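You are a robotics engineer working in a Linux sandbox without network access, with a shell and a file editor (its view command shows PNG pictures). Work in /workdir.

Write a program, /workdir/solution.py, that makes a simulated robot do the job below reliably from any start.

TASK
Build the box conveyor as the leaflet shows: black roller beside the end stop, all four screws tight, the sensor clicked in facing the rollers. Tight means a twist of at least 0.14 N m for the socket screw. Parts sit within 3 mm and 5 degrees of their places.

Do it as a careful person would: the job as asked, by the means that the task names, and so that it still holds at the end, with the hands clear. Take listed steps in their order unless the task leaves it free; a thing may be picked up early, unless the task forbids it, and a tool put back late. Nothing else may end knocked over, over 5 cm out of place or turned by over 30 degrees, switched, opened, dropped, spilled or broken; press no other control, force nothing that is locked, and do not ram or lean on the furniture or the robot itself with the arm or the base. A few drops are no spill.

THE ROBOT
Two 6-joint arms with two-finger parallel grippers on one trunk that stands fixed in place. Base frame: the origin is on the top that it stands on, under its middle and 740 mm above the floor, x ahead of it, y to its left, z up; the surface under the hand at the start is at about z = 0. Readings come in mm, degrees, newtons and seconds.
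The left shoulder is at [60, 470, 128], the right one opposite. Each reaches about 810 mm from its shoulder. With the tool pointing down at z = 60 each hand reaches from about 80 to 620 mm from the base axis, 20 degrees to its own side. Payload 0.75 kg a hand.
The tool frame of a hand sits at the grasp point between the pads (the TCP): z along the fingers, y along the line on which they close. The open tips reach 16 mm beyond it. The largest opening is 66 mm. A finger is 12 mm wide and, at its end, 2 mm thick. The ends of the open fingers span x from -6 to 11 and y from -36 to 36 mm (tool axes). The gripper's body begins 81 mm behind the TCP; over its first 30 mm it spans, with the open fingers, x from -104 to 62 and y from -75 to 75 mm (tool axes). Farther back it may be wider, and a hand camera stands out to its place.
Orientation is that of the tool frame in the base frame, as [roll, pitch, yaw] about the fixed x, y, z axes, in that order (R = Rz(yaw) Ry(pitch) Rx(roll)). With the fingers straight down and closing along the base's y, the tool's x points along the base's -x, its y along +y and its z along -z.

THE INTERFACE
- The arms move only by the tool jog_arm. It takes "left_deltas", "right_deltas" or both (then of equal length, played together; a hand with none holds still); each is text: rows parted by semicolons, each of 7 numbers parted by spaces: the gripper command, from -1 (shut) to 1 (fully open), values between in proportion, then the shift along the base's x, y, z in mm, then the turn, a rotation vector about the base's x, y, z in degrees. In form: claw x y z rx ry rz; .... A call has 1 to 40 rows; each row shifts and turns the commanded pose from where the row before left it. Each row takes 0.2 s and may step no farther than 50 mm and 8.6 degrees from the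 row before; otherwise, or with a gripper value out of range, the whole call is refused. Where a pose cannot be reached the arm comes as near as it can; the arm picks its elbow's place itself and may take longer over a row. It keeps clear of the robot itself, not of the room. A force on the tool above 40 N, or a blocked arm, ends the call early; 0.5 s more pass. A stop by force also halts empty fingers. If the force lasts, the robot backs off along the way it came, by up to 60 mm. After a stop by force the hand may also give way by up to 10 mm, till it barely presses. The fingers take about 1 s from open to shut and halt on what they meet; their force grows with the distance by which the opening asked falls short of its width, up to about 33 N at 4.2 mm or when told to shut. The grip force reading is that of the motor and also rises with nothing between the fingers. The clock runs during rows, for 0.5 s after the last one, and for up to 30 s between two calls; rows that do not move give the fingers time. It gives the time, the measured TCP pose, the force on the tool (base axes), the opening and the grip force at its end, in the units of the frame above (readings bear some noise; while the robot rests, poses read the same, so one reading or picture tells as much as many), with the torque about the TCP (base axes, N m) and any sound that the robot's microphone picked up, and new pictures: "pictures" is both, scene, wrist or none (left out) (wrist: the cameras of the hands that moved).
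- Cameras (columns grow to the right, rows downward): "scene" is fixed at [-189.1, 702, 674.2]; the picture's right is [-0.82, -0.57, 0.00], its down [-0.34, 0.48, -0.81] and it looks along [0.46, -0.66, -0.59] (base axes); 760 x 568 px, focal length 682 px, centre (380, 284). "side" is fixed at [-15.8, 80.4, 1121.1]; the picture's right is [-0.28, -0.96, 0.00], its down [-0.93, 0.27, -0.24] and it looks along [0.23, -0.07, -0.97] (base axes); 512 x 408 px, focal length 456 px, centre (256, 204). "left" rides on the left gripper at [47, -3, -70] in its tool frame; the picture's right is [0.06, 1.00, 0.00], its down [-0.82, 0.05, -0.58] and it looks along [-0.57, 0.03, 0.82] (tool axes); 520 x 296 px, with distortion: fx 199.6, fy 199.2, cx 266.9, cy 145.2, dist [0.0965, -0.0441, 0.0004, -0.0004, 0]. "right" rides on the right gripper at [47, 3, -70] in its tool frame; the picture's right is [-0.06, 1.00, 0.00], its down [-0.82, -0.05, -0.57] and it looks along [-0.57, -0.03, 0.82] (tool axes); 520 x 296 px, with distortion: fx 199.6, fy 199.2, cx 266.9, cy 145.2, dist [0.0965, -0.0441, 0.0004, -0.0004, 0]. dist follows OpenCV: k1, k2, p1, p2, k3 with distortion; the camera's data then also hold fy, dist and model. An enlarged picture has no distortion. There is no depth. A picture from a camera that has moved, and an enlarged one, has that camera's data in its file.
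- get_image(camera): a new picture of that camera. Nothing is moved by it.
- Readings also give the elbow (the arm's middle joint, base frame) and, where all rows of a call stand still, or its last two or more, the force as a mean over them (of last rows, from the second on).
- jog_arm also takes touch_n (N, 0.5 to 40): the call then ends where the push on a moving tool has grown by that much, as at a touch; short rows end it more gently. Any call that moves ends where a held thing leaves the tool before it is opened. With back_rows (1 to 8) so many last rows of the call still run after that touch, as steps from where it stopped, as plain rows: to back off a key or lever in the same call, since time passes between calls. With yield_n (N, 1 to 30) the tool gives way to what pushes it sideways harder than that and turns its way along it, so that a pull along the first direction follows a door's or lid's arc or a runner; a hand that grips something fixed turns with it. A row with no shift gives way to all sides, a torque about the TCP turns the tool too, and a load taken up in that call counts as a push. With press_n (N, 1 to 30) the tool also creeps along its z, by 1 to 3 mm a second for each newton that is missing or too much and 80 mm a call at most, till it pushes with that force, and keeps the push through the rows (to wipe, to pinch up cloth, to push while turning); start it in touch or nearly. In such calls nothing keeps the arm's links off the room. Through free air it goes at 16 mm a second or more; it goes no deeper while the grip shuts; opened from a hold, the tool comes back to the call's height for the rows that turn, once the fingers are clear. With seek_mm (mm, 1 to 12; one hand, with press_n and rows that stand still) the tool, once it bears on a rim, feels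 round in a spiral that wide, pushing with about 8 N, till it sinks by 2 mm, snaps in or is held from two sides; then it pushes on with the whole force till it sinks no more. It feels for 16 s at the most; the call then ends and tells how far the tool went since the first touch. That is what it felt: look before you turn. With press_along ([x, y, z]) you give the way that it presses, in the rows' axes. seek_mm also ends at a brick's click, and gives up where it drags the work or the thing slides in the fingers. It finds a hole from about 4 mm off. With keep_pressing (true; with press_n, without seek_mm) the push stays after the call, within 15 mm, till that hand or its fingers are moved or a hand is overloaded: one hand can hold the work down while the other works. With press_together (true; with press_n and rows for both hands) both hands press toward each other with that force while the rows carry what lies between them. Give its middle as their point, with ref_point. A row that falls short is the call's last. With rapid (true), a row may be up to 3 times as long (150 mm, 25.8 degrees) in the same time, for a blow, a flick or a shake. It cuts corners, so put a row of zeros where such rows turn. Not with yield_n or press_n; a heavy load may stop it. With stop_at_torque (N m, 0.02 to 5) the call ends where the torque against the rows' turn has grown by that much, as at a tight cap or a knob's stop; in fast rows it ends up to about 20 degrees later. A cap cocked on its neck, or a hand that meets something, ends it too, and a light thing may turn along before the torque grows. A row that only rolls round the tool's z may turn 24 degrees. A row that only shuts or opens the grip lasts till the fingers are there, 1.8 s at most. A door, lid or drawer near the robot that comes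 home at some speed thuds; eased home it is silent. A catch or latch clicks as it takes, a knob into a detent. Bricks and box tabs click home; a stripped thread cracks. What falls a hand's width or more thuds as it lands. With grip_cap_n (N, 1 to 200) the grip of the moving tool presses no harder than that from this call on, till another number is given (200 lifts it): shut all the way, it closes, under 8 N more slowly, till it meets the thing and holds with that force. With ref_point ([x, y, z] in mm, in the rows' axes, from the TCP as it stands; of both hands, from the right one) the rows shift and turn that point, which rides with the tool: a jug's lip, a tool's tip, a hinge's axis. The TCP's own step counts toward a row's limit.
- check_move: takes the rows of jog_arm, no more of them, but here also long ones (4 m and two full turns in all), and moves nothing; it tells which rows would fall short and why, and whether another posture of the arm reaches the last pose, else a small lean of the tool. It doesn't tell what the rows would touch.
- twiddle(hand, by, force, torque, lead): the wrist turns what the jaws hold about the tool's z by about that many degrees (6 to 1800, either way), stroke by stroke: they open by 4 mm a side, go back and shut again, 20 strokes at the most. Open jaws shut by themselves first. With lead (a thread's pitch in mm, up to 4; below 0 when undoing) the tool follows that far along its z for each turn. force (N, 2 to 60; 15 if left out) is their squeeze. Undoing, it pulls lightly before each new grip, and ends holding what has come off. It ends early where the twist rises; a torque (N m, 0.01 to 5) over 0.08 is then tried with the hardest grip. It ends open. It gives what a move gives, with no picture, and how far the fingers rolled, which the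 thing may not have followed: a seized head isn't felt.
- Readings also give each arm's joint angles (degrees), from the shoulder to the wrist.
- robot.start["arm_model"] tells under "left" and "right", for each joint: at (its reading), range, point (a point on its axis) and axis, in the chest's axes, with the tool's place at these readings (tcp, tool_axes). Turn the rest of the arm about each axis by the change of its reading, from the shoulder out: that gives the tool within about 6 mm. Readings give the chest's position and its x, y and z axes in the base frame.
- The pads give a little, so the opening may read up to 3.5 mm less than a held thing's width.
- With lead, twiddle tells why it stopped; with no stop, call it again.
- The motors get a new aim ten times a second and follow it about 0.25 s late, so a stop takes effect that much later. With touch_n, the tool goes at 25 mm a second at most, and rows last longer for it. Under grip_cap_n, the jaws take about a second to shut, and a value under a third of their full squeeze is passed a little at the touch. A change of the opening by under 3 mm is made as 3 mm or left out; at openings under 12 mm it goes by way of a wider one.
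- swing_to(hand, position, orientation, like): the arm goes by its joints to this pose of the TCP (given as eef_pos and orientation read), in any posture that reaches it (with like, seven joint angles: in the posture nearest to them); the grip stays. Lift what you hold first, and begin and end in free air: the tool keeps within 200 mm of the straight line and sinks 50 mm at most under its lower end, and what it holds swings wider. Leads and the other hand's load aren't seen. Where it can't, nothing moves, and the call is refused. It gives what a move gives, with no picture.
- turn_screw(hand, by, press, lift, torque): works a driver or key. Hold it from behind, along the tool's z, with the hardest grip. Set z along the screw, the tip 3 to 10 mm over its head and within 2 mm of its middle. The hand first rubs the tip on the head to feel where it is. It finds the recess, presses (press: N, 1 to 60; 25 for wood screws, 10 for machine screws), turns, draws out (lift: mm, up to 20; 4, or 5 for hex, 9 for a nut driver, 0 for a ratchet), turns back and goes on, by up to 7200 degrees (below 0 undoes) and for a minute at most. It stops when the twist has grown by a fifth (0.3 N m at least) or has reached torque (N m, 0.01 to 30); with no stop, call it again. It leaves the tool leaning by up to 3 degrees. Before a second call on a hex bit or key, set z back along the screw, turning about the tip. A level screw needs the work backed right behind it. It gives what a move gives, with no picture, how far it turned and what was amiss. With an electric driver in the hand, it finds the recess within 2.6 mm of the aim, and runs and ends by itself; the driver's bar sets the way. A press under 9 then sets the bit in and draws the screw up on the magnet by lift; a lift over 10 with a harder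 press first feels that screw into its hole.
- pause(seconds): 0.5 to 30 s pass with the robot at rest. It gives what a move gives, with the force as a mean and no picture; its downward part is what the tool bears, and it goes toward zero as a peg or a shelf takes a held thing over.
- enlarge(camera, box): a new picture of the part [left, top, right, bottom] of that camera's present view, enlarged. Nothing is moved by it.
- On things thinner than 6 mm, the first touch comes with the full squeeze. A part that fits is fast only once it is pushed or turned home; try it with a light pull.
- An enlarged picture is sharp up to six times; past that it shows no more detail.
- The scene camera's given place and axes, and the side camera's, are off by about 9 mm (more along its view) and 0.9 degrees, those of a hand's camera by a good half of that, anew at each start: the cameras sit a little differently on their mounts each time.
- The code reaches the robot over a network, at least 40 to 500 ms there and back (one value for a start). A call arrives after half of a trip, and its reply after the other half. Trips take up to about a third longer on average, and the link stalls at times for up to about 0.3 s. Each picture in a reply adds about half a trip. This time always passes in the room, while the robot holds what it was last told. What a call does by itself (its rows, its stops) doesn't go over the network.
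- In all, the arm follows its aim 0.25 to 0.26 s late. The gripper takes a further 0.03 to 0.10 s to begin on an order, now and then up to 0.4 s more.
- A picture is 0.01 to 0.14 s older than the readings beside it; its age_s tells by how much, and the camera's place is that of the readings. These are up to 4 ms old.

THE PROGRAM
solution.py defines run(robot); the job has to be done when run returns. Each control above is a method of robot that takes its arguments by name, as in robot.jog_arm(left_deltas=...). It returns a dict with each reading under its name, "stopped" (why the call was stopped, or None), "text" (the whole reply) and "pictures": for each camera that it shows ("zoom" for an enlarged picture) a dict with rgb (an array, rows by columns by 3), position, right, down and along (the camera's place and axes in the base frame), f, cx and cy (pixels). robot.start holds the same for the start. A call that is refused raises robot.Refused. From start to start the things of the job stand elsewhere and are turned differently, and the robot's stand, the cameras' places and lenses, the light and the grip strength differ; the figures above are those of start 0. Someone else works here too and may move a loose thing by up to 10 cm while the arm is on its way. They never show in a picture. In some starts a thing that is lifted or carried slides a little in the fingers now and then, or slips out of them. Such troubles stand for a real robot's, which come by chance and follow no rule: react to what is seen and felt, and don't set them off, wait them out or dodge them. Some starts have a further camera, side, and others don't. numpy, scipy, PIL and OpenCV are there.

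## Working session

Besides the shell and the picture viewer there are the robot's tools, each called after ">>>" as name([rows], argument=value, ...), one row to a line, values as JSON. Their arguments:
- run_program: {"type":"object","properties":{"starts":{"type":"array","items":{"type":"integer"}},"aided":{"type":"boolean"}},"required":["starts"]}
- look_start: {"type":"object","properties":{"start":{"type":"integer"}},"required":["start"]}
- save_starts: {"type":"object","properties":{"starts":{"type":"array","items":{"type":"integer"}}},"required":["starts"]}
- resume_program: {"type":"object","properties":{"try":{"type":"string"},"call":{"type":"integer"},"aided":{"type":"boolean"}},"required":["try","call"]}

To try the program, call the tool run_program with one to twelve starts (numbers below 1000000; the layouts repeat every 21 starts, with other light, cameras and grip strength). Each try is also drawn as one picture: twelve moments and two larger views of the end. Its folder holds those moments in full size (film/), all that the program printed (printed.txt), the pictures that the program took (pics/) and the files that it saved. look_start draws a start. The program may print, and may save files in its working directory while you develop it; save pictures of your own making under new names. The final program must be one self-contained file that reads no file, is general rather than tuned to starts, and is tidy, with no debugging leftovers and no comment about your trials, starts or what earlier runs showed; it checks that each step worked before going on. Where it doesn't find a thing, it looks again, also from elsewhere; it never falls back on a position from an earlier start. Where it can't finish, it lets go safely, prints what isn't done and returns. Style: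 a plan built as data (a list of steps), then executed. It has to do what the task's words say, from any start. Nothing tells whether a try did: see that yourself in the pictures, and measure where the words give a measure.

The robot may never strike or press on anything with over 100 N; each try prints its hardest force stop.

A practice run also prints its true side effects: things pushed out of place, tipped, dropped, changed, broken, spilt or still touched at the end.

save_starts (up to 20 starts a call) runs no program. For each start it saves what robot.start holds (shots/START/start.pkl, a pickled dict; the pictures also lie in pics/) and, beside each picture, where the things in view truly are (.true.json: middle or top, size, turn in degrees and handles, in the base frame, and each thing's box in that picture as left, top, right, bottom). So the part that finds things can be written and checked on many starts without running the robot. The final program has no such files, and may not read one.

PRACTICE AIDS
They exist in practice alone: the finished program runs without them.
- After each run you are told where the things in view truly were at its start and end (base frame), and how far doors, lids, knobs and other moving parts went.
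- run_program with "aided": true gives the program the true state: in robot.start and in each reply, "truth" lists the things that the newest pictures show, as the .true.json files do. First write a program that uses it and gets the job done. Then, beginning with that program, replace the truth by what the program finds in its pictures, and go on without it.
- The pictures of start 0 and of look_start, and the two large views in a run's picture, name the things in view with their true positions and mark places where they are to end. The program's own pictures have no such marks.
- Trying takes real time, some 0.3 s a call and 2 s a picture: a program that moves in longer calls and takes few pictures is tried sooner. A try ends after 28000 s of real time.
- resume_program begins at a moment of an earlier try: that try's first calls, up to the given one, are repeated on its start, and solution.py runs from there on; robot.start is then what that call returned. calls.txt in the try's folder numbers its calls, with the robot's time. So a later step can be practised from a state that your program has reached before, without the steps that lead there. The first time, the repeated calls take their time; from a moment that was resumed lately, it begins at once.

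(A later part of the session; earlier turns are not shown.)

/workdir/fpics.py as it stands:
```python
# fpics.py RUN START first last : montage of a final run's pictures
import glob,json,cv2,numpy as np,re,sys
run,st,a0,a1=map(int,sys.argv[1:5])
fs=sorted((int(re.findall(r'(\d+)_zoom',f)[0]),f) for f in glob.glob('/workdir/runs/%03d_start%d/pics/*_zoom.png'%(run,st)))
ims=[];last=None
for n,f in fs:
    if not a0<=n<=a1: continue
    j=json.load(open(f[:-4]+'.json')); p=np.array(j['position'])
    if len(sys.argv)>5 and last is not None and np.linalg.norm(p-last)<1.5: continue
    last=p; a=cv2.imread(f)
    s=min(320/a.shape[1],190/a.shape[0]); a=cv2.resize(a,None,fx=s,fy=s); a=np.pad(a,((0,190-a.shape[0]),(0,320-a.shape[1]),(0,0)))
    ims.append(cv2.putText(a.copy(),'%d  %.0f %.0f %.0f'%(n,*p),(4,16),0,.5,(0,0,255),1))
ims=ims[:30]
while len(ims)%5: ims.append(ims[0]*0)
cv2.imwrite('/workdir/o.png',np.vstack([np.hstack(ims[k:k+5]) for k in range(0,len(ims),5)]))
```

>>> run_program(starts=[143,128,137,136,144,124,125,126])

```text
start 143: the program ran to its end; ended at 1877 s after 1318 calls; force stops 0; side effects: none; picture: runs/052_start143/film.png
truly, at the start (base frame, mm): steel roller middle [342.0, 487.0, 14.0], turned 45.0 degrees; steel roller middle [280.0, 334.0, 22.0], turned -90.0 degrees; steel roller middle [280.0, 286.0, 22.0], turned -90.0 degrees; steel roller middle [280.0, 238.0, 22.0], turned -90.0 degrees; steel roller middle [507.0, 365.0, 22.0], turned -117.0 degrees; steel roller middle [485.0, 323.0, 22.0], turned -117.0 degrees; brake roller middle [463.0, 280.0, 22.0], turned -117.0 degrees; guide rail middle [187.0, 33.0, 7.0], turned 96.0 degrees; guide rail middle [497.0, -25.0, 19.0], turned -92.0 degrees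; end stop middle [409.0, -228.0, 16.0], turned -28.0 degrees; socket screw middle [172.0, -268.0, 18.0], turned -70.0 degrees; socket screw middle [185.0, -304.0, 18.0], turned -70.0 degrees; socket screw middle [198.0, -340.0, 18.0], turned -70.0 degrees; socket screw middle [197.0, -510.0, 5.0], turned 103.0 degrees; box sensor middle [499.0, -324.0, 11.0], turned 27.0 degrees; roller rest middle [280.0, 310.0, 14.0], turned -90.0 degrees
truly, at the end (base frame, mm): steel roller middle [304.0, -115.0, 40.0], turned 90.0 degrees; steel roller middle [304.0, 135.0, 40.0], turned -90.0 degrees; steel roller middle [304.0, 85.0, 40.0], turned 90.0 degrees; steel roller middle [303.0, -65.0, 40.0], turned -90.0 degrees; steel roller middle [304.0, 35.0, 40.0], turned 90.0 degrees; steel roller middle [303.0, -15.0, 40.0], turned -90.0 degrees; brake roller middle [304.0, -165.0, 40.0], turned 90.0 degrees; guide rail middle [372.0, -15.0, 57.0], turned 90.0 degrees; guide rail middle [234.0, -15.0, 57.0], turned -90.0 degrees; end stop middle [303.0, -205.0, 56.0], turned 90.0 degrees; socket screw middle [372.0, -140.0, 58.0], turned 160.0 degrees; socket screw middle [234.0, -140.0, 58.0], turned -93.0 degrees; socket screw middle [372.0, 110.0, 58.0], turned 28.0 degrees; socket screw middle [234.0, 110.0, 58.0], turned -108.0 degrees; box sensor middle [399.0, -40.0, 66.0], turned -90.0 degrees; roller rest middle [486.0, 324.0, 14.0], turned -118.0 degrees
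The conveyor is built.

start 128: the program ran to its end; ended at 1690 s after 1313 calls; force stops 1, the hardest at 40 N; side effects: none; picture: runs/052_start128/film.png
truly, at the start (base frame, mm): steel roller middle [442.0, 415.0, 14.0], turned -109.0 degrees; steel roller middle [216.0, 295.0, 22.0], turned -84.0 degrees; steel roller middle [221.0, 247.0, 22.0], turned -84.0 degrees; steel roller middle [226.0, 200.0, 22.0], turned -84.0 degrees; steel roller middle [462.0, 302.0, 22.0], turned -110.0 degrees; steel roller middle [445.0, 257.0, 22.0], turned -110.0 degrees; brake roller middle [429.0, 212.0, 22.0], turned -110.0 degrees; guide rail middle [449.0, -28.0, 19.0], turned -98.0 degrees; guide rail middle [521.0, -34.0, 19.0], turned -92.0 degrees; end stop middle [469.0, -256.0, 16.0], turned -86.0 degrees; socket screw middle [310.0, -387.0, 18.0], turned -102.0 degrees; socket screw middle [302.0, -424.0, 18.0], turned -102.0 degrees; socket screw middle [199.0, -409.0, 5.0], turned 126.0 degrees; socket screw middle [213.0, -556.0, 5.0], turned 161.0 degrees; box sensor middle [479.0, -429.0, 11.0], turned 168.0 degrees; rail rest middle [491.0, -33.0, 6.0], turned -92.0 degrees
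truly, at the end (base frame, mm): steel roller middle [303.0, -115.0, 40.0], turned 90.0 degrees; steel roller middle [303.0, -65.0, 40.0], turned 90.0 degrees; steel roller middle [303.0, -15.0, 40.0], turned 90.0 degrees; steel roller middle [304.0, -165.0, 40.0], turned 90.0 degrees; steel roller middle [303.0, 35.0, 40.0], turned 90.0 degrees; steel roller middle [303.0, 85.0, 40.0], turned 90.0 degrees; brake roller middle [302.0, -215.0, 40.0], turned 90.0 degrees; guide rail middle [372.0, -65.0, 57.0], turned -90.0 degrees; guide rail middle [234.0, -65.0, 57.0], turned -90.0 degrees; end stop middle [303.0, -255.0, 56.0], turned -90.0 degrees; socket screw middle [372.0, 60.0, 58.0], turned -12.0 degrees; socket screw middle [372.0, -190.0, 58.0], turned 17.0 degrees; socket screw middle [234.0, -190.0, 58.0], turned -170.0 degrees; socket screw middle [234.0, 60.0, 58.0], turned 98.0 degrees; box sensor middle [399.0, -90.0, 66.0], turned -90.0 degrees; hex driver middle [277.0, -540.0, 65.0], turned -102.0 degrees
seat rail 1: the left arm was stopped: stopped in row 9 (left hand): the force on the tool passed its limit at 40 N (the readings are from after the stop); the commanded pose is now the measured one
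set screw 3: the right hand cannot get there
The conveyor is built.

start 137: the program ran to its end; ended at 1983 s after 1527 calls; force stops 5, the hardest at 48 N; side effects: none; picture: runs/052_start137/film.png
truly, at the start (base frame, mm): steel roller middle [284.0, 403.0, 18.0], turned -30.0 degrees; steel roller middle [242.0, 306.0, 22.0], turned -89.0 degrees; steel roller middle [243.0, 258.0, 22.0], turned -89.0 degrees; steel roller middle [248.0, 167.0, 18.0], turned -179.0 degrees; steel roller middle [470.0, 319.0, 18.0], turned 151.0 degrees; steel roller middle [445.0, 231.0, 22.0], turned -88.0 degrees; brake roller middle [447.0, 183.0, 22.0], turned -88.0 degrees; guide rail middle [384.0, -92.0, 14.0], turned 80.0 degrees; guide rail middle [479.0, -78.0, 19.0], turned -93.0 degrees; end stop middle [428.0, -319.0, 16.0], turned 68.0 degrees; socket screw middle [264.0, -429.0, 18.0], turned -102.0 degrees; socket screw middle [89.0, -318.0, 5.0], turned 150.0 degrees; socket screw middle [197.0, -560.0, 5.0], turned -88.0 degrees; box sensor middle [341.0, -313.0, 11.0], turned -95.0 degrees; rail rest middle [449.0, -77.0, 6.0], turned -93.0 degrees; leaflet middle [615.0, -75.0, 133.0], turned -90.0 degrees
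truly, at the end (base frame, mm): steel roller middle [253.0, -115.0, 40.0], turned -90.0 degrees; steel roller middle [254.0, -15.0, 40.0], turned -90.0 degrees; steel roller middle [252.0, 35.0, 40.0], turned -90.0 degrees; steel roller middle [252.0, -165.0, 40.0], turned -90.0 degrees; steel roller middle [253.0, -65.0, 40.0], turned -90.0 degrees; steel roller middle [253.0, 85.0, 40.0], turned -90.0 degrees; brake roller middle [253.0, -215.0, 40.0], turned 90.0 degrees; guide rail middle [184.0, -65.0, 57.0], turned 90.0 degrees; guide rail middle [322.0, -65.0, 57.0], turned 90.0 degrees; end stop middle [253.0, -255.0, 56.0], turned -90.0 degrees; socket screw middle [184.0, -190.0, 58.0], turned -52.0 degrees; socket screw middle [322.0, -190.0, 58.0], turned 170.0 degrees; socket screw middle [322.0, 60.0, 58.0], turned -67.0 degrees; socket screw middle [184.0, 60.0, 58.0], turned -132.0 degrees; box sensor middle [349.0, -90.0, 66.0], turned -90.0 degrees; hex driver middle [274.0, -544.0, 65.0], turned -102.0 degrees
seat rail 1: the fingers missed the rail
seat rail 2: the left arm was stopped: stopped in row 4 (left hand): the force on the tool passed its limit at 40 N (the readings are from after the stop); the commanded pose is now the measured one
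set the sensor: the right arm was stopped: stopped in row 7 (right hand): the force on the tool passed its limit at 40 N (the readings are from after the stop); the commanded pose is now the measured one
set the sensor: the right arm was stopped: stopped in row 6 (right hand): the force on the tool passed its limit at 47 N (the readings are from after the stop); the commanded pose is now the measured one
set the sensor: the right arm was stopped: stopped in row 6 (right hand): the force on the tool passed its limit at 48 N (the readings are from after the stop); the commanded pose is now the measured one
set the sensor: the right arm was stopped: stopped in row 7 (right hand): the force on the tool passed its limit at 40 N (the readings are from after the stop); the commanded pose is now the measured one
set the sensor: the sensor is not where it was
The conveyor is built.

start 136: the program ran to its end; ended at 1611 s after 1315 calls; force stops 0; side effects: none; picture: runs/052_start136/film.png
truly, at the start (base frame, mm): steel roller middle [351.0, 502.0, 14.0], turned 119.0 degrees; steel roller middle [280.0, 384.0, 22.0], turned -90.0 degrees; steel roller middle [280.0, 336.0, 22.0], turned -90.0 degrees; steel roller middle [210.0, 237.0, 14.0], turned 108.0 degrees; steel roller middle [487.0, 415.0, 22.0], turned -83.0 degrees; steel roller middle [492.0, 368.0, 22.0], turned -83.0 degrees; brake roller middle [462.0, 240.0, 14.0], turned 77.0 degrees; guide rail middle [455.0, 21.0, 19.0], turned -87.0 degrees; guide rail middle [515.0, 25.0, 19.0], turned -87.0 degrees; end stop middle [455.0, -240.0, 16.0], turned 12.0 degrees; socket screw middle [136.0, -238.0, 18.0], turned -64.0 degrees; socket screw middle [284.0, -177.0, 5.0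], turned -141.0 degrees; socket screw middle [169.0, -306.0, 18.0], turned -64.0 degrees; socket screw middle [186.0, -340.0, 18.0], turned -64.0 degrees; box sensor middle [355.0, -444.0, 11.0], turned -95.0 degrees; roller rest middle [280.0, 360.0, 14.0], turned -90.0 degrees
truly, at the end (base frame, mm): steel roller middle [303.0, 85.0, 40.0], turned -90.0 degrees; steel roller middle [303.0, 185.0, 40.0], turned 90.0 degrees; steel roller middle [304.0, 135.0, 40.0], turned -90.0 degrees; steel roller middle [302.0, -65.0, 40.0], turned 90.0 degrees; steel roller middle [304.0, -15.0, 40.0], turned -90.0 degrees; steel roller middle [303.0, 35.0, 40.0], turned 90.0 degrees; brake roller middle [302.0, -115.0, 40.0], turned 90.0 degrees; guide rail middle [234.0, 35.0, 57.0], turned -90.0 degrees; guide rail middle [372.0, 35.0, 57.0], turned -90.0 degrees; end stop middle [303.0, -155.0, 56.0], turned 90.0 degrees; socket screw middle [372.0, -90.0, 58.0], turned -164.0 degrees; socket screw middle [234.0, 160.0, 58.0], turned -109.0 degrees; socket screw middle [234.0, -90.0, 58.0], turned 48.0 degrees; socket screw middle [372.0, 160.0, 58.0], turned 19.0 degrees; box sensor middle [399.0, 10.0, 66.0], turned -90.0 degrees; roller rest middle [492.0, 369.0, 14.0], turned -83.0 degrees
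The conveyor is built.

start 144: the program ran to its end; ended at 1644 s after 1400 calls; force stops 1, the hardest at 40 N; side effects: none; picture: runs/052_start144/film.png
truly, at the start (base frame, mm): steel roller middle [260.0, 418.0, 14.0], turned -125.0 degrees; steel roller middle [256.0, 259.0, 22.0], turned -89.0 degrees; steel roller middle [256.0, 211.0, 22.0], turned -89.0 degrees; steel roller middle [257.0, 163.0, 22.0], turned -89.0 degrees; steel roller middle [543.0, 299.0, 22.0], turned -114.0 degrees; steel roller middle [523.0, 255.0, 22.0], turned -114.0 degrees; brake roller middle [474.0, 142.0, 14.0], turned -129.0 degrees; guide rail middle [466.0, -70.0, 19.0], turned -90.0 degrees; guide rail middle [526.0, -70.0, 19.0], turned -90.0 degrees; end stop middle [456.0, -293.0, 16.0], turned -76.0 degrees; socket screw middle [286.0, -417.0, 18.0], turned -84.0 degrees; socket screw middle [212.0, -531.0, 5.0], turned 61.0 degrees; socket screw middle [294.0, -493.0, 18.0], turned -84.0 degrees; box sensor middle [537.0, -408.0, 11.0], turned -46.0 degrees; roller rest middle [256.0, 235.0, 14.0], turned -89.0 degrees; rail rest middle [496.0, -70.0, 6.0], turned -90.0 degrees
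truly, at the end (base frame, mm): steel roller middle [303.0, -165.0, 40.0], turned -90.0 degrees; steel roller middle [304.0, 35.0, 40.0], turned -90.0 degrees; steel roller middle [304.0, 85.0, 40.0], turned -90.0 degrees; steel roller middle [304.0, -15.0, 40.0], turned 90.0 degrees; steel roller middle [302.0, -65.0, 40.0], turned -90.0 degrees; steel roller middle [304.0, -115.0, 40.0], turned -90.0 degrees; brake roller middle [303.0, -215.0, 40.0], turned -90.0 degrees; guide rail middle [372.0, -65.0, 57.0], turned -90.0 degrees; guide rail middle [234.0, -65.0, 57.0], turned -90.0 degrees; end stop middle [303.0, -255.0, 56.0], turned 90.0 degrees; socket screw middle [234.0, -190.0, 58.0], turned -57.0 degrees; socket screw middle [372.0, -190.0, 58.0], turned -161.0 degrees; socket screw middle [234.0, 60.0, 58.0], turned -48.0 degrees; socket screw middle [372.0, 60.0, 58.0], turned 78.0 degrees; box sensor middle [399.0, -90.0, 66.0], turned -90.0 degrees; hex driver middle [298.0, -535.0, 65.0], turned -84.0 degrees
seat steel roller 1: the left arm was stopped: stopped in row 15 (left hand): the force on the tool passed its limit at 40 N (the readings are from after the stop); the commanded pose is now the measured one
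set the sensor: the sensor is not where it was
The conveyor is built.

start 124: the program ran to its end; ended at 1762 s after 1279 calls; force stops 0; side effects: none; picture: runs/052_start124/film.png
truly, at the start (base frame, mm): steel roller middle [245.0, 513.0, 18.0], turned -44.0 degrees; steel roller middle [253.0, 430.0, 22.0], turned -90.0 degrees; steel roller middle [254.0, 382.0, 22.0], turned -90.0 degrees; steel roller middle [291.0, 229.0, 18.0], turned -163.0 degrees; steel roller middle [432.0, 423.0, 22.0], turned -78.0 degrees; steel roller middle [443.0, 376.0, 22.0], turned -78.0 degrees; brake roller middle [453.0, 329.0, 22.0], turned -78.0 degrees; guide rail middle [462.0, 74.0, 19.0], turned -90.0 degrees; guide rail middle [522.0, 74.0, 19.0], turned -90.0 degrees; end stop middle [304.0, -247.0, 16.0], turned -97.0 degrees; socket screw middle [264.0, -181.0, 5.0], turned -172.0 degrees; socket screw middle [137.0, -213.0, 18.0], turned -65.0 degrees; socket screw middle [153.0, -248.0, 18.0], turned -65.0 degrees; socket screw middle [170.0, -282.0, 18.0], turned -65.0 degrees; box sensor middle [395.0, -383.0, 11.0], turned 173.0 degrees; rail rest middle [492.0, 74.0, 6.0], turned -90.0 degrees
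truly, at the end (base frame, mm): steel roller middle [303.0, 135.0, 40.0], turned 90.0 degrees; steel roller middle [303.0, 85.0, 40.0], turned 90.0 degrees; steel roller middle [303.0, 35.0, 40.0], turned -90.0 degrees; steel roller middle [304.0, -65.0, 40.0], turned 90.0 degrees; steel roller middle [303.0, -15.0, 40.0], turned -90.0 degrees; steel roller middle [303.0, 185.0, 40.0], turned -90.0 degrees; brake roller middle [303.0, -115.0, 40.0], turned -90.0 degrees; guide rail middle [372.0, 35.0, 57.0], turned -90.0 degrees; guide rail middle [234.0, 35.0, 57.0], turned -90.0 degrees; end stop middle [303.0, -155.0, 56.0], turned -90.0 degrees; socket screw middle [234.0, 160.0, 58.0], turned -74.0 degrees; socket screw middle [372.0, -90.0, 58.0], turned 18.0 degrees; socket screw middle [372.0, 160.0, 58.0], turned -63.0 degrees; socket screw middle [234.0, -90.0, 58.0], turned 55.0 degrees; box sensor middle [399.0, 10.0, 66.0], turned -90.0 degrees; roller rest middle [442.0, 378.0, 14.0], turned -79.0 degrees
seat steel roller 6: the left arm was stopped: stopped in row 6 (left hand): the held thing left the tool; the commanded pose is now the measured one
seat the end stop: the end stop is not where it was
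The conveyor is built.

start 125: the program ran to its end; ended at 1988 s after 1307 calls; force stops 1, the hardest at 40 N; side effects: none; picture: runs/052_start125/film.png
truly, at the start (base frame, mm): steel roller middle [404.0, 521.0, 14.0], turned -109.0 degrees; steel roller middle [280.0, 377.0, 22.0], turned -104.0 degrees; steel roller middle [269.0, 330.0, 22.0], turned -104.0 degrees; steel roller middle [257.0, 283.0, 22.0], turned -104.0 degrees; steel roller middle [489.0, 384.0, 14.0], turned 81.0 degrees; steel roller middle [470.0, 289.0, 22.0], turned -91.0 degrees; brake roller middle [469.0, 241.0, 22.0], turned -91.0 degrees; guide rail middle [430.0, 26.0, 19.0], turned -87.0 degrees; guide rail middle [490.0, 29.0, 19.0], turned -87.0 degrees; end stop middle [430.0, -269.0, 16.0], turned 33.0 degrees; socket screw middle [327.0, -231.0, 5.0], turned 98.0 degrees; socket screw middle [134.0, -324.0, 5.0], turned -109.0 degrees; socket screw middle [187.0, -306.0, 18.0], turned -87.0 degrees; socket screw middle [189.0, -344.0, 18.0], turned -87.0 degrees; box sensor middle [321.0, -359.0, 11.0], turned 54.0 degrees; roller rest middle [274.0, 353.0, 14.0], turned -104.0 degrees
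truly, at the end (base frame, mm): steel roller middle [302.0, -65.0, 40.0], turned -90.0 degrees; steel roller middle [303.0, 135.0, 40.0], turned -90.0 degrees; steel roller middle [302.0, 85.0, 40.0], turned 90.0 degrees; steel roller middle [302.0, -15.0, 40.0], turned -90.0 degrees; steel roller middle [303.0, 185.0, 40.0], turned -90.0 degrees; steel roller middle [304.0, 35.0, 40.0], turned -90.0 degrees; brake roller middle [304.0, -115.0, 40.0], turned -90.0 degrees; guide rail middle [234.0, 35.0, 57.0], turned -90.0 degrees; guide rail middle [372.0, 35.0, 57.0], turned -90.0 degrees; end stop middle [303.0, -155.0, 56.0], turned 90.0 degrees; socket screw middle [234.0, 160.0, 58.0], turned -110.0 degrees; socket screw middle [372.0, 160.0, 58.0], turned 145.0 degrees; socket screw middle [372.0, -90.0, 58.0], turned 110.0 degrees; socket screw middle [234.0, -90.0, 58.0], turned 156.0 degrees; box sensor middle [399.0, 10.0, 66.0], turned -90.0 degrees; roller rest middle [470.0, 290.0, 14.0], turned -91.0 degrees
seat steel roller 6: the steel roller is not where it was
seat steel roller 6: the steel roller is not where it was
click in the sensor: the left arm was stopped: stopped in row 4 (left hand): the force on the tool passed its limit at 40 N (the readings are from after the stop); the commanded pose is now the measured one
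click in the sensor: the sensor does not stand in its socket
The conveyor is built.

start 126: the program ran to its end; ended at 1692 s after 1494 calls; force stops 0; side effects: none; picture: runs/052_start126/film.png
truly, at the start (base frame, mm): steel roller middle [296.0, 390.0, 14.0], turned 140.0 degrees; steel roller middle [126.0, 277.0, 22.0], turned -57.0 degrees; steel roller middle [152.0, 236.0, 22.0], turned -57.0 degrees; steel roller middle [178.0, 196.0, 22.0], turned -57.0 degrees; steel roller middle [430.0, 322.0, 18.0], turned -44.0 degrees; steel roller middle [426.0, 233.0, 22.0], turned -91.0 degrees; brake roller middle [426.0, 185.0, 22.0], turned -91.0 degrees; guide rail middle [253.0, -51.0, 13.0], turned -86.0 degrees; guide rail middle [423.0, -235.0, 17.0], turned 97.0 degrees; end stop middle [352.0, -367.0, 16.0], turned -165.0 degrees; socket screw middle [107.0, -245.0, 5.0], turned -143.0 degrees; socket screw middle [242.0, -274.0, 5.0], turned -145.0 degrees; socket screw middle [258.0, -453.0, 18.0], turned -94.0 degrees; socket screw middle [255.0, -491.0, 18.0], turned -94.0 degrees; box sensor middle [395.0, -466.0, 11.0], turned -73.0 degrees; rail rest middle [414.0, -91.0, 6.0], turned -93.0 degrees
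truly, at the end (base frame, mm): steel roller middle [254.0, -165.0, 40.0], turned -90.0 degrees; steel roller middle [254.0, -15.0, 40.0], turned 90.0 degrees; steel roller middle [254.0, 35.0, 40.0], turned 90.0 degrees; steel roller middle [254.0, -115.0, 40.0], turned -90.0 degrees; steel roller middle [254.0, -65.0, 40.0], turned 90.0 degrees; steel roller middle [254.0, 85.0, 40.0], turned -90.0 degrees; brake roller middle [254.0, -215.0, 40.0], turned 90.0 degrees; guide rail middle [322.0, -65.0, 57.0], turned 90.0 degrees; guide rail middle [184.0, -65.0, 57.0], turned -90.0 degrees; end stop middle [253.0, -255.0, 56.0], turned -90.0 degrees; socket screw middle [184.0, -190.0, 58.0], turned -136.0 degrees; socket screw middle [184.0, 60.0, 58.0], turned 176.0 degrees; socket screw middle [322.0, -190.0, 58.0], turned 60.0 degrees; socket screw middle [322.0, 60.0, 58.0], turned 37.0 degrees; box sensor middle [349.0, -90.0, 66.0], turned -89.0 degrees; hex driver middle [253.0, -533.0, 65.0], turned -93.0 degrees
seat steel roller 1: the left arm was stopped: stopped in row 5 (left hand): the held thing left the tool; the commanded pose is now the measured one
The conveyor is built.
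```

```bash
cd /workdir; ls runs/052_start137/pics | sed 's/_.*//' | sort -n | tail -1; python3 fpics.py 52 137 1380 1600 w; tail -5 runs/052_start137/calls.txt
```

```text
1577
1523 1973.2 s jog_arm
1524 1974.4 s jog_arm
1525 1976.1 s jog_arm
1526 1978.6 s jog_arm
1527 1982.9 s jog_arm
```

View /workdir/o.png

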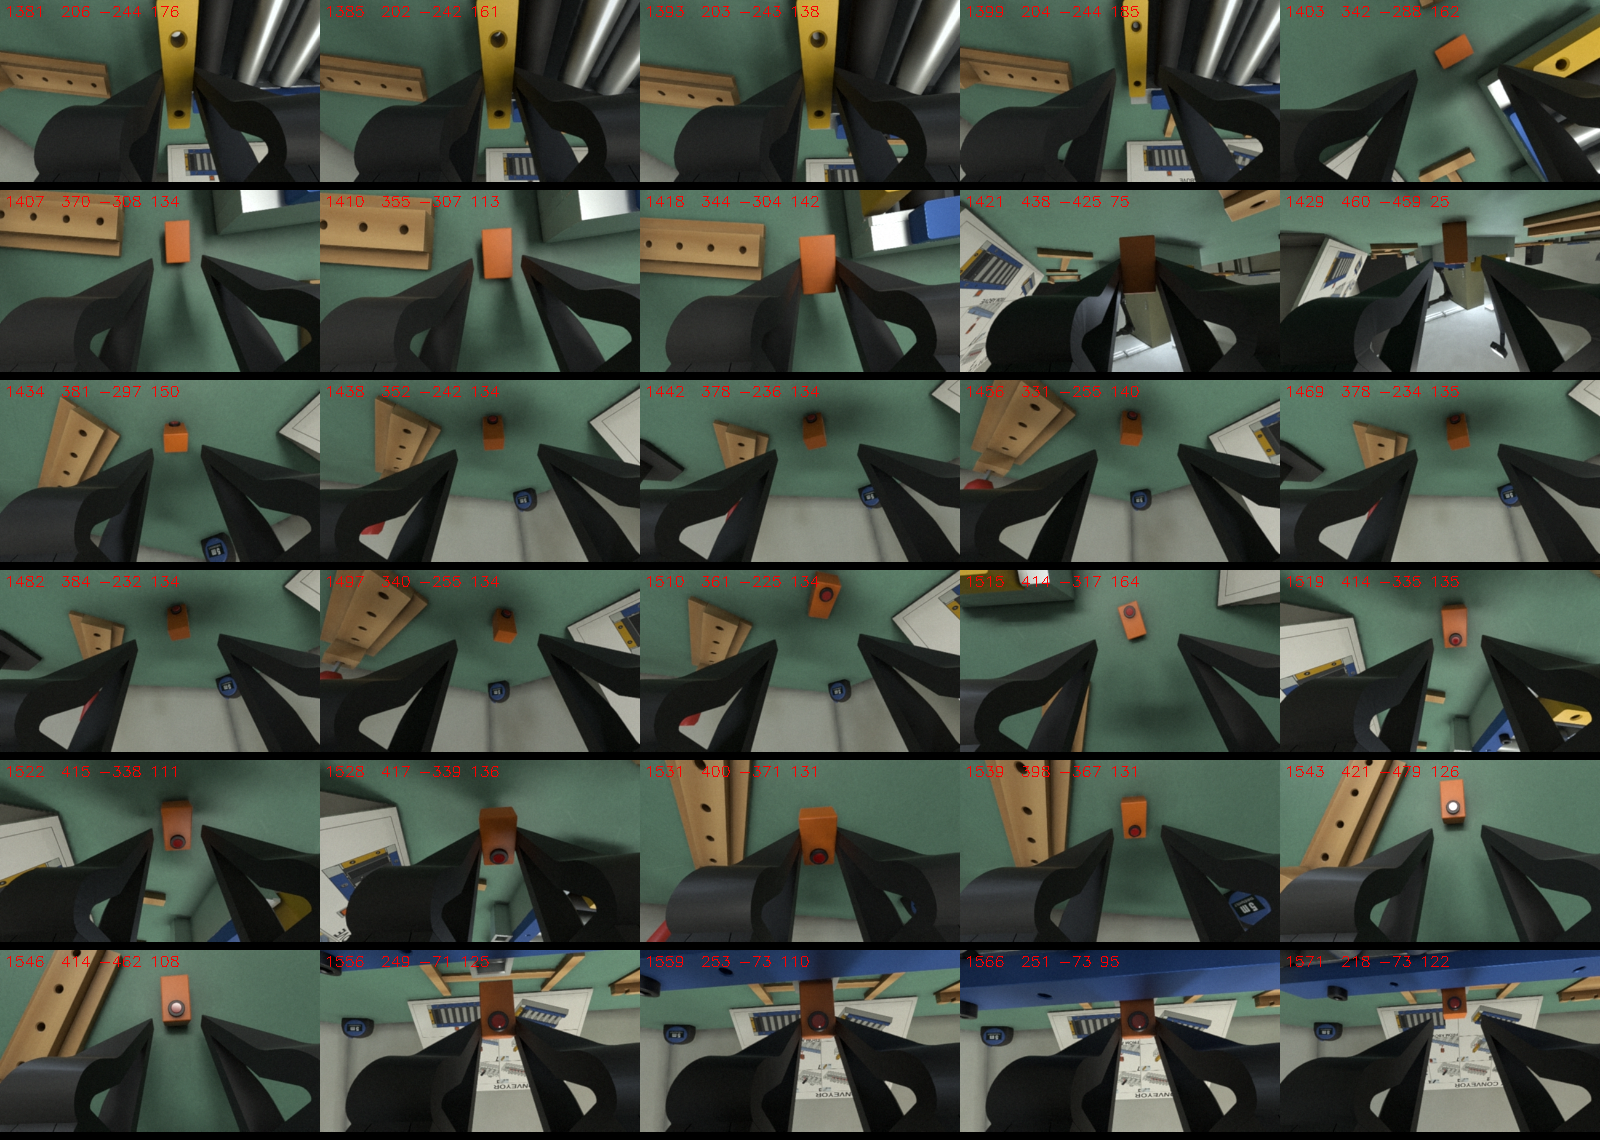

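```bash
cd /workdir && awk '/STEP 20/{f=1} f' runs/040_start53/notes.txt | grep -v "   move\|   open" | cut -c1-200 | head -40; echo; awk '/STEP 20/{f=1} f' runs/048_start95/notes.txt | grep -v "   move\|   open" | cut -c1-200 | head -30; grep -c "rake" runs/04[028]_start*/notes.txt | grep -v ":0"
```

```text
1214 1476s STEP 20 set the sensor
1214 1476s  plan right sensor 332.7 -314.6 12.5 cost 4 tilt 32 hold 2 0 10 -98 -98 45 open 39 spot 423 -418 20
1218 1487s   confirm True sensor 333.3 -315.3 12.2 err -7.7 -2.3 1.2 fits sen:0.84/162/1.0
1218 1487s  plan right sensor 333.3 -315.3 12.2 cost 4 tilt 34 hold 2 0 10 -98 -98 45 open 39 spot 92 -148 20
1222 1493s   confirm True sensor 331.4 -315.3 12.0 err -9.6 -2.3 1.0 fits sen:0.65/202/1.0
1225 1495s   confirm True sensor 333.1 -314.8 12.8 err -7.9 -1.8 1.8 fits sen:0.82/189/1.0
1233 1503s   measure True tool 340.5 -315.9 61.3 hold 3.3 -0.6 8.3 -95.1 -94.7 47.7 err -6.8 -2.9 2.1 S 345.5 -92.1 q 32 90 11 86 24 sen:0.84/62/1.0 fra:0.84/133/1.0
1236 1509s   measure True tool 454.1 -422.2 64.5 hold 2.7 -0.5 8.4 -94.2 -94.2 49.1 err -9.8 -2.4 3.5 S 345.5 -92.1 q 31 90 -31 68 -60 sen:0.83/63/1.0 fra:0.00/0/1.0
1244 1516s   confirm True sensor 454.2 -426.8 12.5 err -9.8 -2.8 1.5 fits sen:0.81/171/1.0
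1244 1516s  plan right sensor 454.2 -426.8 12.5 cost 4 tilt 33 hold 2 0 10 -98 -98 45 open 39 spot 430 -372 20
1248 1521s   confirm True sensor 453.9 -425.1 14.1 err -10.1 -1.1 3.1 fits sen:0.70/203/1.0
1251 1524s   confirm True sensor 454.4 -427.0 13.5 err -9.6 -3.0 2.5 fits sen:0.86/178/1.0
1260 1533s   measure True tool 452.5 -419.2 65.7 hold 2.0 -0.4 9.0 -95.9 -95.5 47.2 err -10.3 -2.1 3.7 S 345.6 -92.0 q 33 89 -39 72 -54 sen:0.88/59/1.0 fra:0.00/0/1.0
1263 1538s   measure True tool 432.7 -378.9 69.2 hold 2.8 -0.4 10.8 -96.3 -95.9 47.0 err -6.9 -4.8 2.5 S 345.6 -92.0 q 48 71 31 100 -139 sen:0.88/57/1.0 fra:0.72/11/1.0
1271 1545s   confirm True sensor 429.5 -371.2 20.3 err -9.5 -2.2 0.3 fits sen:0.87/212/0.8
1271 1545s  plan right sensor 429.5 -371.2 20.3 cost 0 tilt 0 hold 2 0 16 127 -127 -0 open 39 spot False
1275 1556s   confirm True sensor 430.7 -372.6 20.0 err -8.3 -3.6 0.0 fits sen:0.87/269/1.0
1279 1562s   confirm True sensor 430.9 -372.8 19.8 err -8.1 -3.8 -0.2 fits sen:0.84/321/1.0
1283 1568s   confirm True sensor 430.9 -373.1 19.7 err -8.1 -4.1 -0.3 fits sen:0.83/322/1.0
1283 1568s  rake right 430.9 -373.1 19.7 way 8.3 -33.8 truth [439.0, -369.0, 20.0, 180]
1296 1593s   confirm False sensor 435.1 -390.0 19.8 err -15.9 30.0 -0.2 fits sen:0.50/206/1.0
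1296 1593s   search sensor 2 ['442 -425 20']
1296 1593s !! set the sensor: the sensor is not where it was
1297 1602s  plan right sensor 441.8 -424.7 19.8 cost 0 tilt 0 hold 2 0 16 127 -127 -0 open 39 spot False
1301 1610s   confirm True sensor 441.3 -423.4 19.9 err -9.7 -3.4 -0.1 fits sen:0.85/207/0.8
1301 1610s  plan right sensor 441.3 -423.4 19.9 cost 0 tilt 1 hold 2 0 16 127 -127 -0 open 39 spot False
1305 1621s   confirm True sensor 441.1 -424.0 20.1 err -9.9 -4.0 0.1 fits sen:0.87/270/1.0
1305 1621s  plan right sensor 441.1 -424.0 20.1 cost 10 tilt 50 hold 2 -0 10 39 39 84 open 39 spot 407 -423 10
1309 1628s   confirm True sensor 441.9 -425.4 19.9 err -9.1 -5.4 -0.1 fits sen:0.86/358/1.0
1312 1630s   confirm True sensor 442.1 -425.9 19.9 err -8.9 -5.9 -0.1 fits sen:0.85/363/1.0
1319 1638s   measure True tool 439.5 -421.7 71.4 hold 1.7 -0.7 8.1 40.5 40.5 82.7 err -8.6 -5.9 0.0 S 345.5 -92.0 q 31 99 -54 72 133 sen:0.87/218/1.0 fra:0.00/0/1.0
1322 1643s   measure True tool 406.3 -430.5 61.6 hold 1.2 -1.0 8.1 38.6 38.4 83.5 err -10.2 -2.7 -0.1 S 345.5 -92.0 q 16 116 48 50 70 sen:0.87/212/0.9 fra:0.64/1/1.0
1330 1650s   confirm True sensor 407.5 -423.2 10.3 err -9.5 -2.2 -1.7 fits sen:0.87/366/0.7
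1330 1650s  plan right sensor 407.5 -423.2 10.3 cost 5 tilt 40 hold 11 -0 18 98 -98 -45 open 39 spot False
1334 1660s   confirm True sensor 407.5 -423.0 10.3 err -9.5 -2.0 -1.7 fits sen:0.85/373/1.0
1337 1662s   confirm True sensor 407.4 -423.1 10.4 err -9.6 -2.1 -1.6 fits sen:0.85/391/1.0
1344 1675s   measure True seat 1.1 -3.9 29.6 ends 0.0 -0.2 -0.0 hold 12.7 -0.5 16.9 99.0 -98.2 -44.0 err -3.5 -2.0 0.5 S 345.5 -91.9 q 28 93 -61 56 108 sen:0.58/320/0.7 fra:0.82/350/1.0
1347 1680s   measure True seat 0.5 -2.5 12.3 ends -0.1 0.4 -0.0 hold 12.4 -0.1 16.7 98.2 -96.3 -45.5 err -4.0 -2.4 0.2 S 345.5 -91.9 q 30 93 -61 54 109 sen:0.86/309/1.0 fra:0.83/318/1.0
1354 1689s   measure True seat 0.3 -0.3 0.3 ends 0.0 -0.2 -0.0 hold 11.6 -0.5 17.1 98.7 -96.6 -45.5 err -3.8 -2.2 0.1 S 345.5 -91.9 q 31 95 -67 53 115 sen:0.85/263/1.0 fra:0.83/380/1.0
1359 1693s   home True sen:0.85/263/1.0 fra:0.83/380/1.0 fra:0.84/422/1.0 sen:0.86/306/1.0 sen:0.37/315/0.2

1149 1309s STEP 20 set the sensor
1149 1309s  plan right sensor 332.4 -314.5 12.5 cost 4 tilt 32 hold 2 0 10 -98 -98 45 open 39 spot 432 -415 20
1154 1323s   confirm True sensor 333.8 -314.3 12.8 err -7.2 -1.3 1.8 fits sen:0.84/162/1.0
1154 1323s  plan right sensor 333.8 -314.3 12.8 cost 4 tilt 43 hold 6 0 15 -104 -104 38 open 39 spot 424 -402 20
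1158 1333s   confirm True sensor 332.5 -314.5 12.6 err -8.5 -1.5 1.6 fits sen:0.87/198/1.0
1158 1333s  plan right sensor 332.5 -314.5 12.6 cost 57 tilt 2 hold 2 -0 10 -77 77 -64 open 39 spot 470 -423 12
1162 1340s   confirm True sensor 332.6 -314.2 12.5 err -8.4 -1.2 1.5 fits sen:0.85/207/1.0
1165 1342s   confirm True sensor 332.8 -314.4 12.4 err -8.2 -1.4 1.4 fits sen:0.84/214/1.0
1171 1348s   measure True tool 334.4 -315.4 66.6 hold 1.6 -0.1 8.5 -77.7 78.1 -63.6 err -8.0 -2.3 2.1 S 345.1 -91.8 q 11 111 -3 54 40 sen:0.87/108/1.0 fra:0.84/138/1.0
1174 1352s   measure True tool 469.4 -421.0 65.5 hold 1.5 0.4 8.7 -77.1 77.5 -64.0 err -9.2 -2.8 2.8 S 345.1 -91.8 q 28 89 2 60 -74 sen:0.80/107/1.0 fra:0.00/0/1.0
1182 1359s   confirm True sensor 470.9 -421.9 12.6 err -9.1 -1.9 1.6 fits sen:0.85/210/1.0
1182 1359s  plan right sensor 470.9 -421.9 12.6 cost 4 tilt 42 hold 6 0 15 -104 -104 38 open 39 spot 111 -239 20
1186 1370s   confirm True sensor 471.0 -421.9 12.5 err -9.0 -1.9 1.5 fits sen:0.86/208/1.0
1189 1372s   confirm True sensor 471.0 -422.2 12.6 err -9.0 -2.2 1.6 fits sen:0.86/217/0.9
1195 1378s   measure True tool 467.9 -434.3 62.6 hold 6.5 0.0 11.9 -104.3 -105.2 37.5 err -10.1 -2.6 2.1 S 345.1 -91.8 q 32 95 45 65 63 sen:0.88/85/0.8 fra:0.00/0/1.0
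1198 1385s   measure True tool 107.5 -239.5 79.7 hold 8.1 -0.3 12.2 -105.9 -106.7 36.0 err -8.0 0.4 0.1 S 345.0 -91.7 q -1 132 -46 61 127 sen:0.87/97/1.0 fra:0.83/184/1.0
1206 1391s   confirm True sensor 112.2 -236.3 19.6 err -6.8 0.7 -0.4 fits sen:0.87/209/1.0
1206 1391s  plan right sensor 112.2 -236.3 19.6 cost 0 tilt 1 hold 2 0 16 127 -127 -0 open 39 spot False
1211 1403s   confirm True sensor 111.0 -236.9 19.5 err -8.0 0.1 -0.5 fits sen:0.82/299/1.0
1214 1405s   confirm True sensor 110.2 -236.8 19.4 err -8.8 0.2 -0.6 fits sen:0.85/323/1.0
1222 1419s   measure True seat -1.8 0.3 31.9 ends -0.0 0.0 -0.0 hold 4.2 -0.0 14.5 127.7 -126.4 -0.2 err -3.7 -1.8 2.0 S 345.0 -91.7 q 38 64 -2 77 57 sen:0.85/293/1.0 fra:0.84/508/1.0
1225 1421s   measure True seat -0.8 0.4 12.9 ends 0.1 -0.0 -0.0 hold 3.5 -0.4 14.5 128.3 -125.5 0.6 err -3.5 -1.9 1.0 S 345.0 -91.7 q 38 66 -2 73 56 sen:0.85/273/1.0 fra:0.84/509/1.0
1233 1430s   measure True seat -0.4 0.4 -0.2 ends -0.1 0.3 -0.0 hold 3.6 -0.1 15.4 126.6 -126.1 -2.0 err -3.5 -1.3 -0.1 S 345.0 -91.7 q 39 68 -3 71 56 sen:0.85/218/1.0 fra:0.84/509/1.0
1238 1434s   home False fra:0.84/509/1.0 sen:0.85/218/1.0 fra:0.84/509/1.0 sen:0.84/273/1.0 sen:0.69/292/1.0
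1242 1439s   home False sen:0.84/273/1.0 sen:0.69/292/1.0 fra:0.81/274/1.0 sen:0.84/269/1.0 sen:0.49/341/1.0
1247 1449s   home False sen:0.84/269/1.0 sen:0.49/341/1.0 fra:0.77/289/1.0 sen:0.80/275/1.0 sen:0.44/346/1.0
1249 1449s   confirm True sensor 345.0 -91.1 68.1 err -4.0 -1.1 1.1 fits sen:0.82/275/1.0
1249 1449s  plan right sensor 345.0 -91.1 68.1 cost 0 tilt 1 hold 2 0 16 127 -127 -0 open 39 spot False
1254 1460s   confirm True sensor 345.3 -91.7 67.6 err -3.7 -1.7 0.6 fits sen:0.84/266/1.0
1257 1463s   confirm True sensor 345.8 -91.6 67.2 err -3.2 -1.6 0.2 fits sen:0.84/286/1.0
runs/040_start53/notes.txt:1
runs/042_start67/notes.txt:1
runs/042_start76/notes.txt:1
runs/048_start86/notes.txt:3
```

```bash
cd /workdir && sed -n 44,100p runs/052_start144/calls.txt | awk '{printf "%s:%s:%s ", $1,$2,substr($4,1,3)}'; echo; python3 fpics.py 52 144 40 125 w
```

```text
44:79.0:enl 45:82.8:jog 46:82.9:enl 47:114.0:jog 48:116.0:jog 49:116.1:che 50:118.8:jog 51:118.9:enl 52:119.0:enl 53:120.3:jog 54:120.4:enl 55:120.5:enl 56:121.5:jog 57:122.4:jog 58:123.6:jog 59:125.3:jog 60:131.1:jog 61:131.2:enl 62:131.2:enl 63:131.3:enl 64:132.7:jog 65:132.8:enl 66:132.8:enl 67:132.9:enl 68:134.3:jog 69:135.4:jog 70:136.4:jog 71:137.5:jog 72:141.1:jog 73:144.6:jog 74:145.4:jog 75:146.9:jog 76:148.3:jog 77:148.4:enl 78:148.4:enl 79:148.5:enl 80:149.9:jog 81:149.9:enl 82:150.0:enl 83:150.1:enl 84:151.2:jog 85:152.2:jog 86:154.0:jog 87:155.1:jog 88:156.3:jog 89:156.3:enl 90:156.4:enl 91:156.5:enl 92:158.4:jog 93:159.8:jog 94:161.0:jog 95:161.0:enl 96:161.1:enl 97:162.9:jog 98:168.1:jog 99:168.1:enl 100:168.2:enl 
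```

View /workdir/o.png

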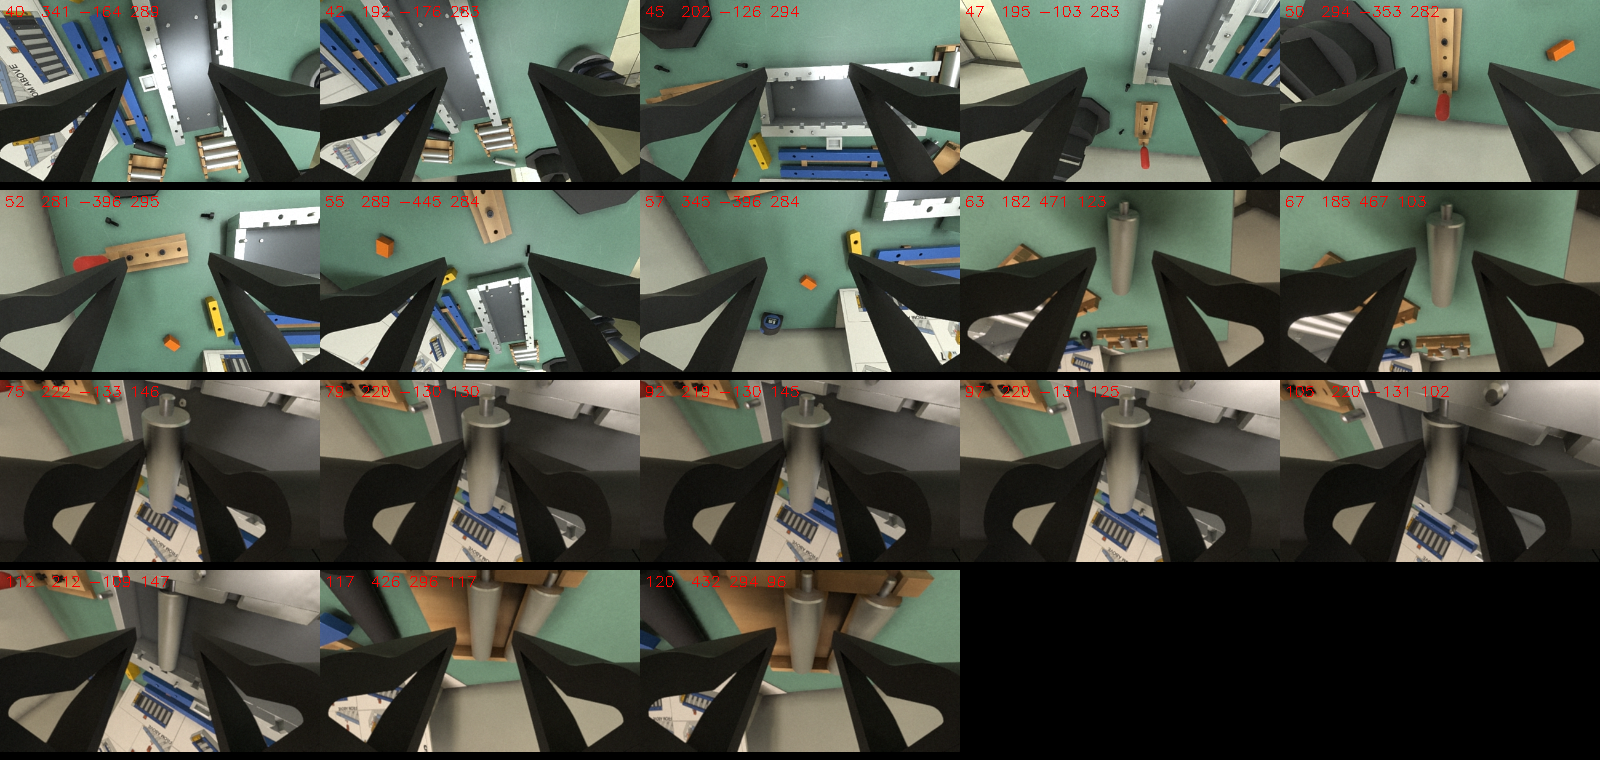

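```bash
cd /workdir && tail -75 runs/052_start125/calls.txt | awk '{printf "%s:%s:%s ", $1,$2,substr($4,1,3)}'; echo; N=$(ls runs/052_start125/pics | sed 's/_.*//' | sort -n | tail -1); python3 fpics.py 52 125 $((N-105)) $N w
```

```text
1233:1880.6:enl 1234:1881.2:enl 1235:1883.7:jog 1236:1884.8:jog 1237:1886.1:jog 1238:1887.5:jog 1239:1889.6:jog 1240:1893.6:jog 1241:1893.9:enl 1242:1894.5:enl 1243:1896.0:jog 1244:1896.4:enl 1245:1897.0:enl 1246:1898.5:jog 1247:1899.7:jog 1248:1901.1:jog 1249:1902.7:jog 1250:1904.0:jog 1251:1904.4:enl 1252:1905.0:enl 1253:1907.3:jog 1254:1909.0:jog 1255:1910.2:jog 1256:1910.6:enl 1257:1911.2:enl 1258:1912.8:jog 1259:1914.7:jog 1260:1915.0:enl 1261:1916.7:jog 1262:1917.1:enl 1263:1918.6:jog 1264:1920.1:jog 1265:1921.2:jog 1266:1922.8:jog 1267:1925.3:jog 1268:1927.0:jog 1269:1928.6:jog 1270:1930.1:jog 1271:1932.0:jog 1272:1933.1:jog 1273:1935.0:jog 1274:1935.3:enl 1275:1937.0:jog 1276:1937.4:enl 1277:1939.1:jog 1278:1940.3:jog 1279:1941.7:jog 1280:1943.4:jog 1281:1944.5:jog 1282:1946.5:jog 1283:1947.8:jog 1284:1949.7:jog 1285:1951.2:jog 1286:1953.9:jog 1287:1954.2:enl 1288:1954.8:enl 1289:1956.4:jog 1290:1958.5:jog 1291:1958.8:enl 1292:1960.5:jog 1293:1960.9:enl 1294:1962.4:jog 1295:1963.7:jog 1296:1965.0:jog 1297:1966.9:jog 1298:1968.0:jog 1299:1969.5:jog 1300:1972.2:jog 1301:1973.8:jog 1302:1975.5:jog 1303:1976.8:jog 1304:1978.3:jog 1305:1980.2:jog 1306:1984.9:jog 1307:1987.6:jog 
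```

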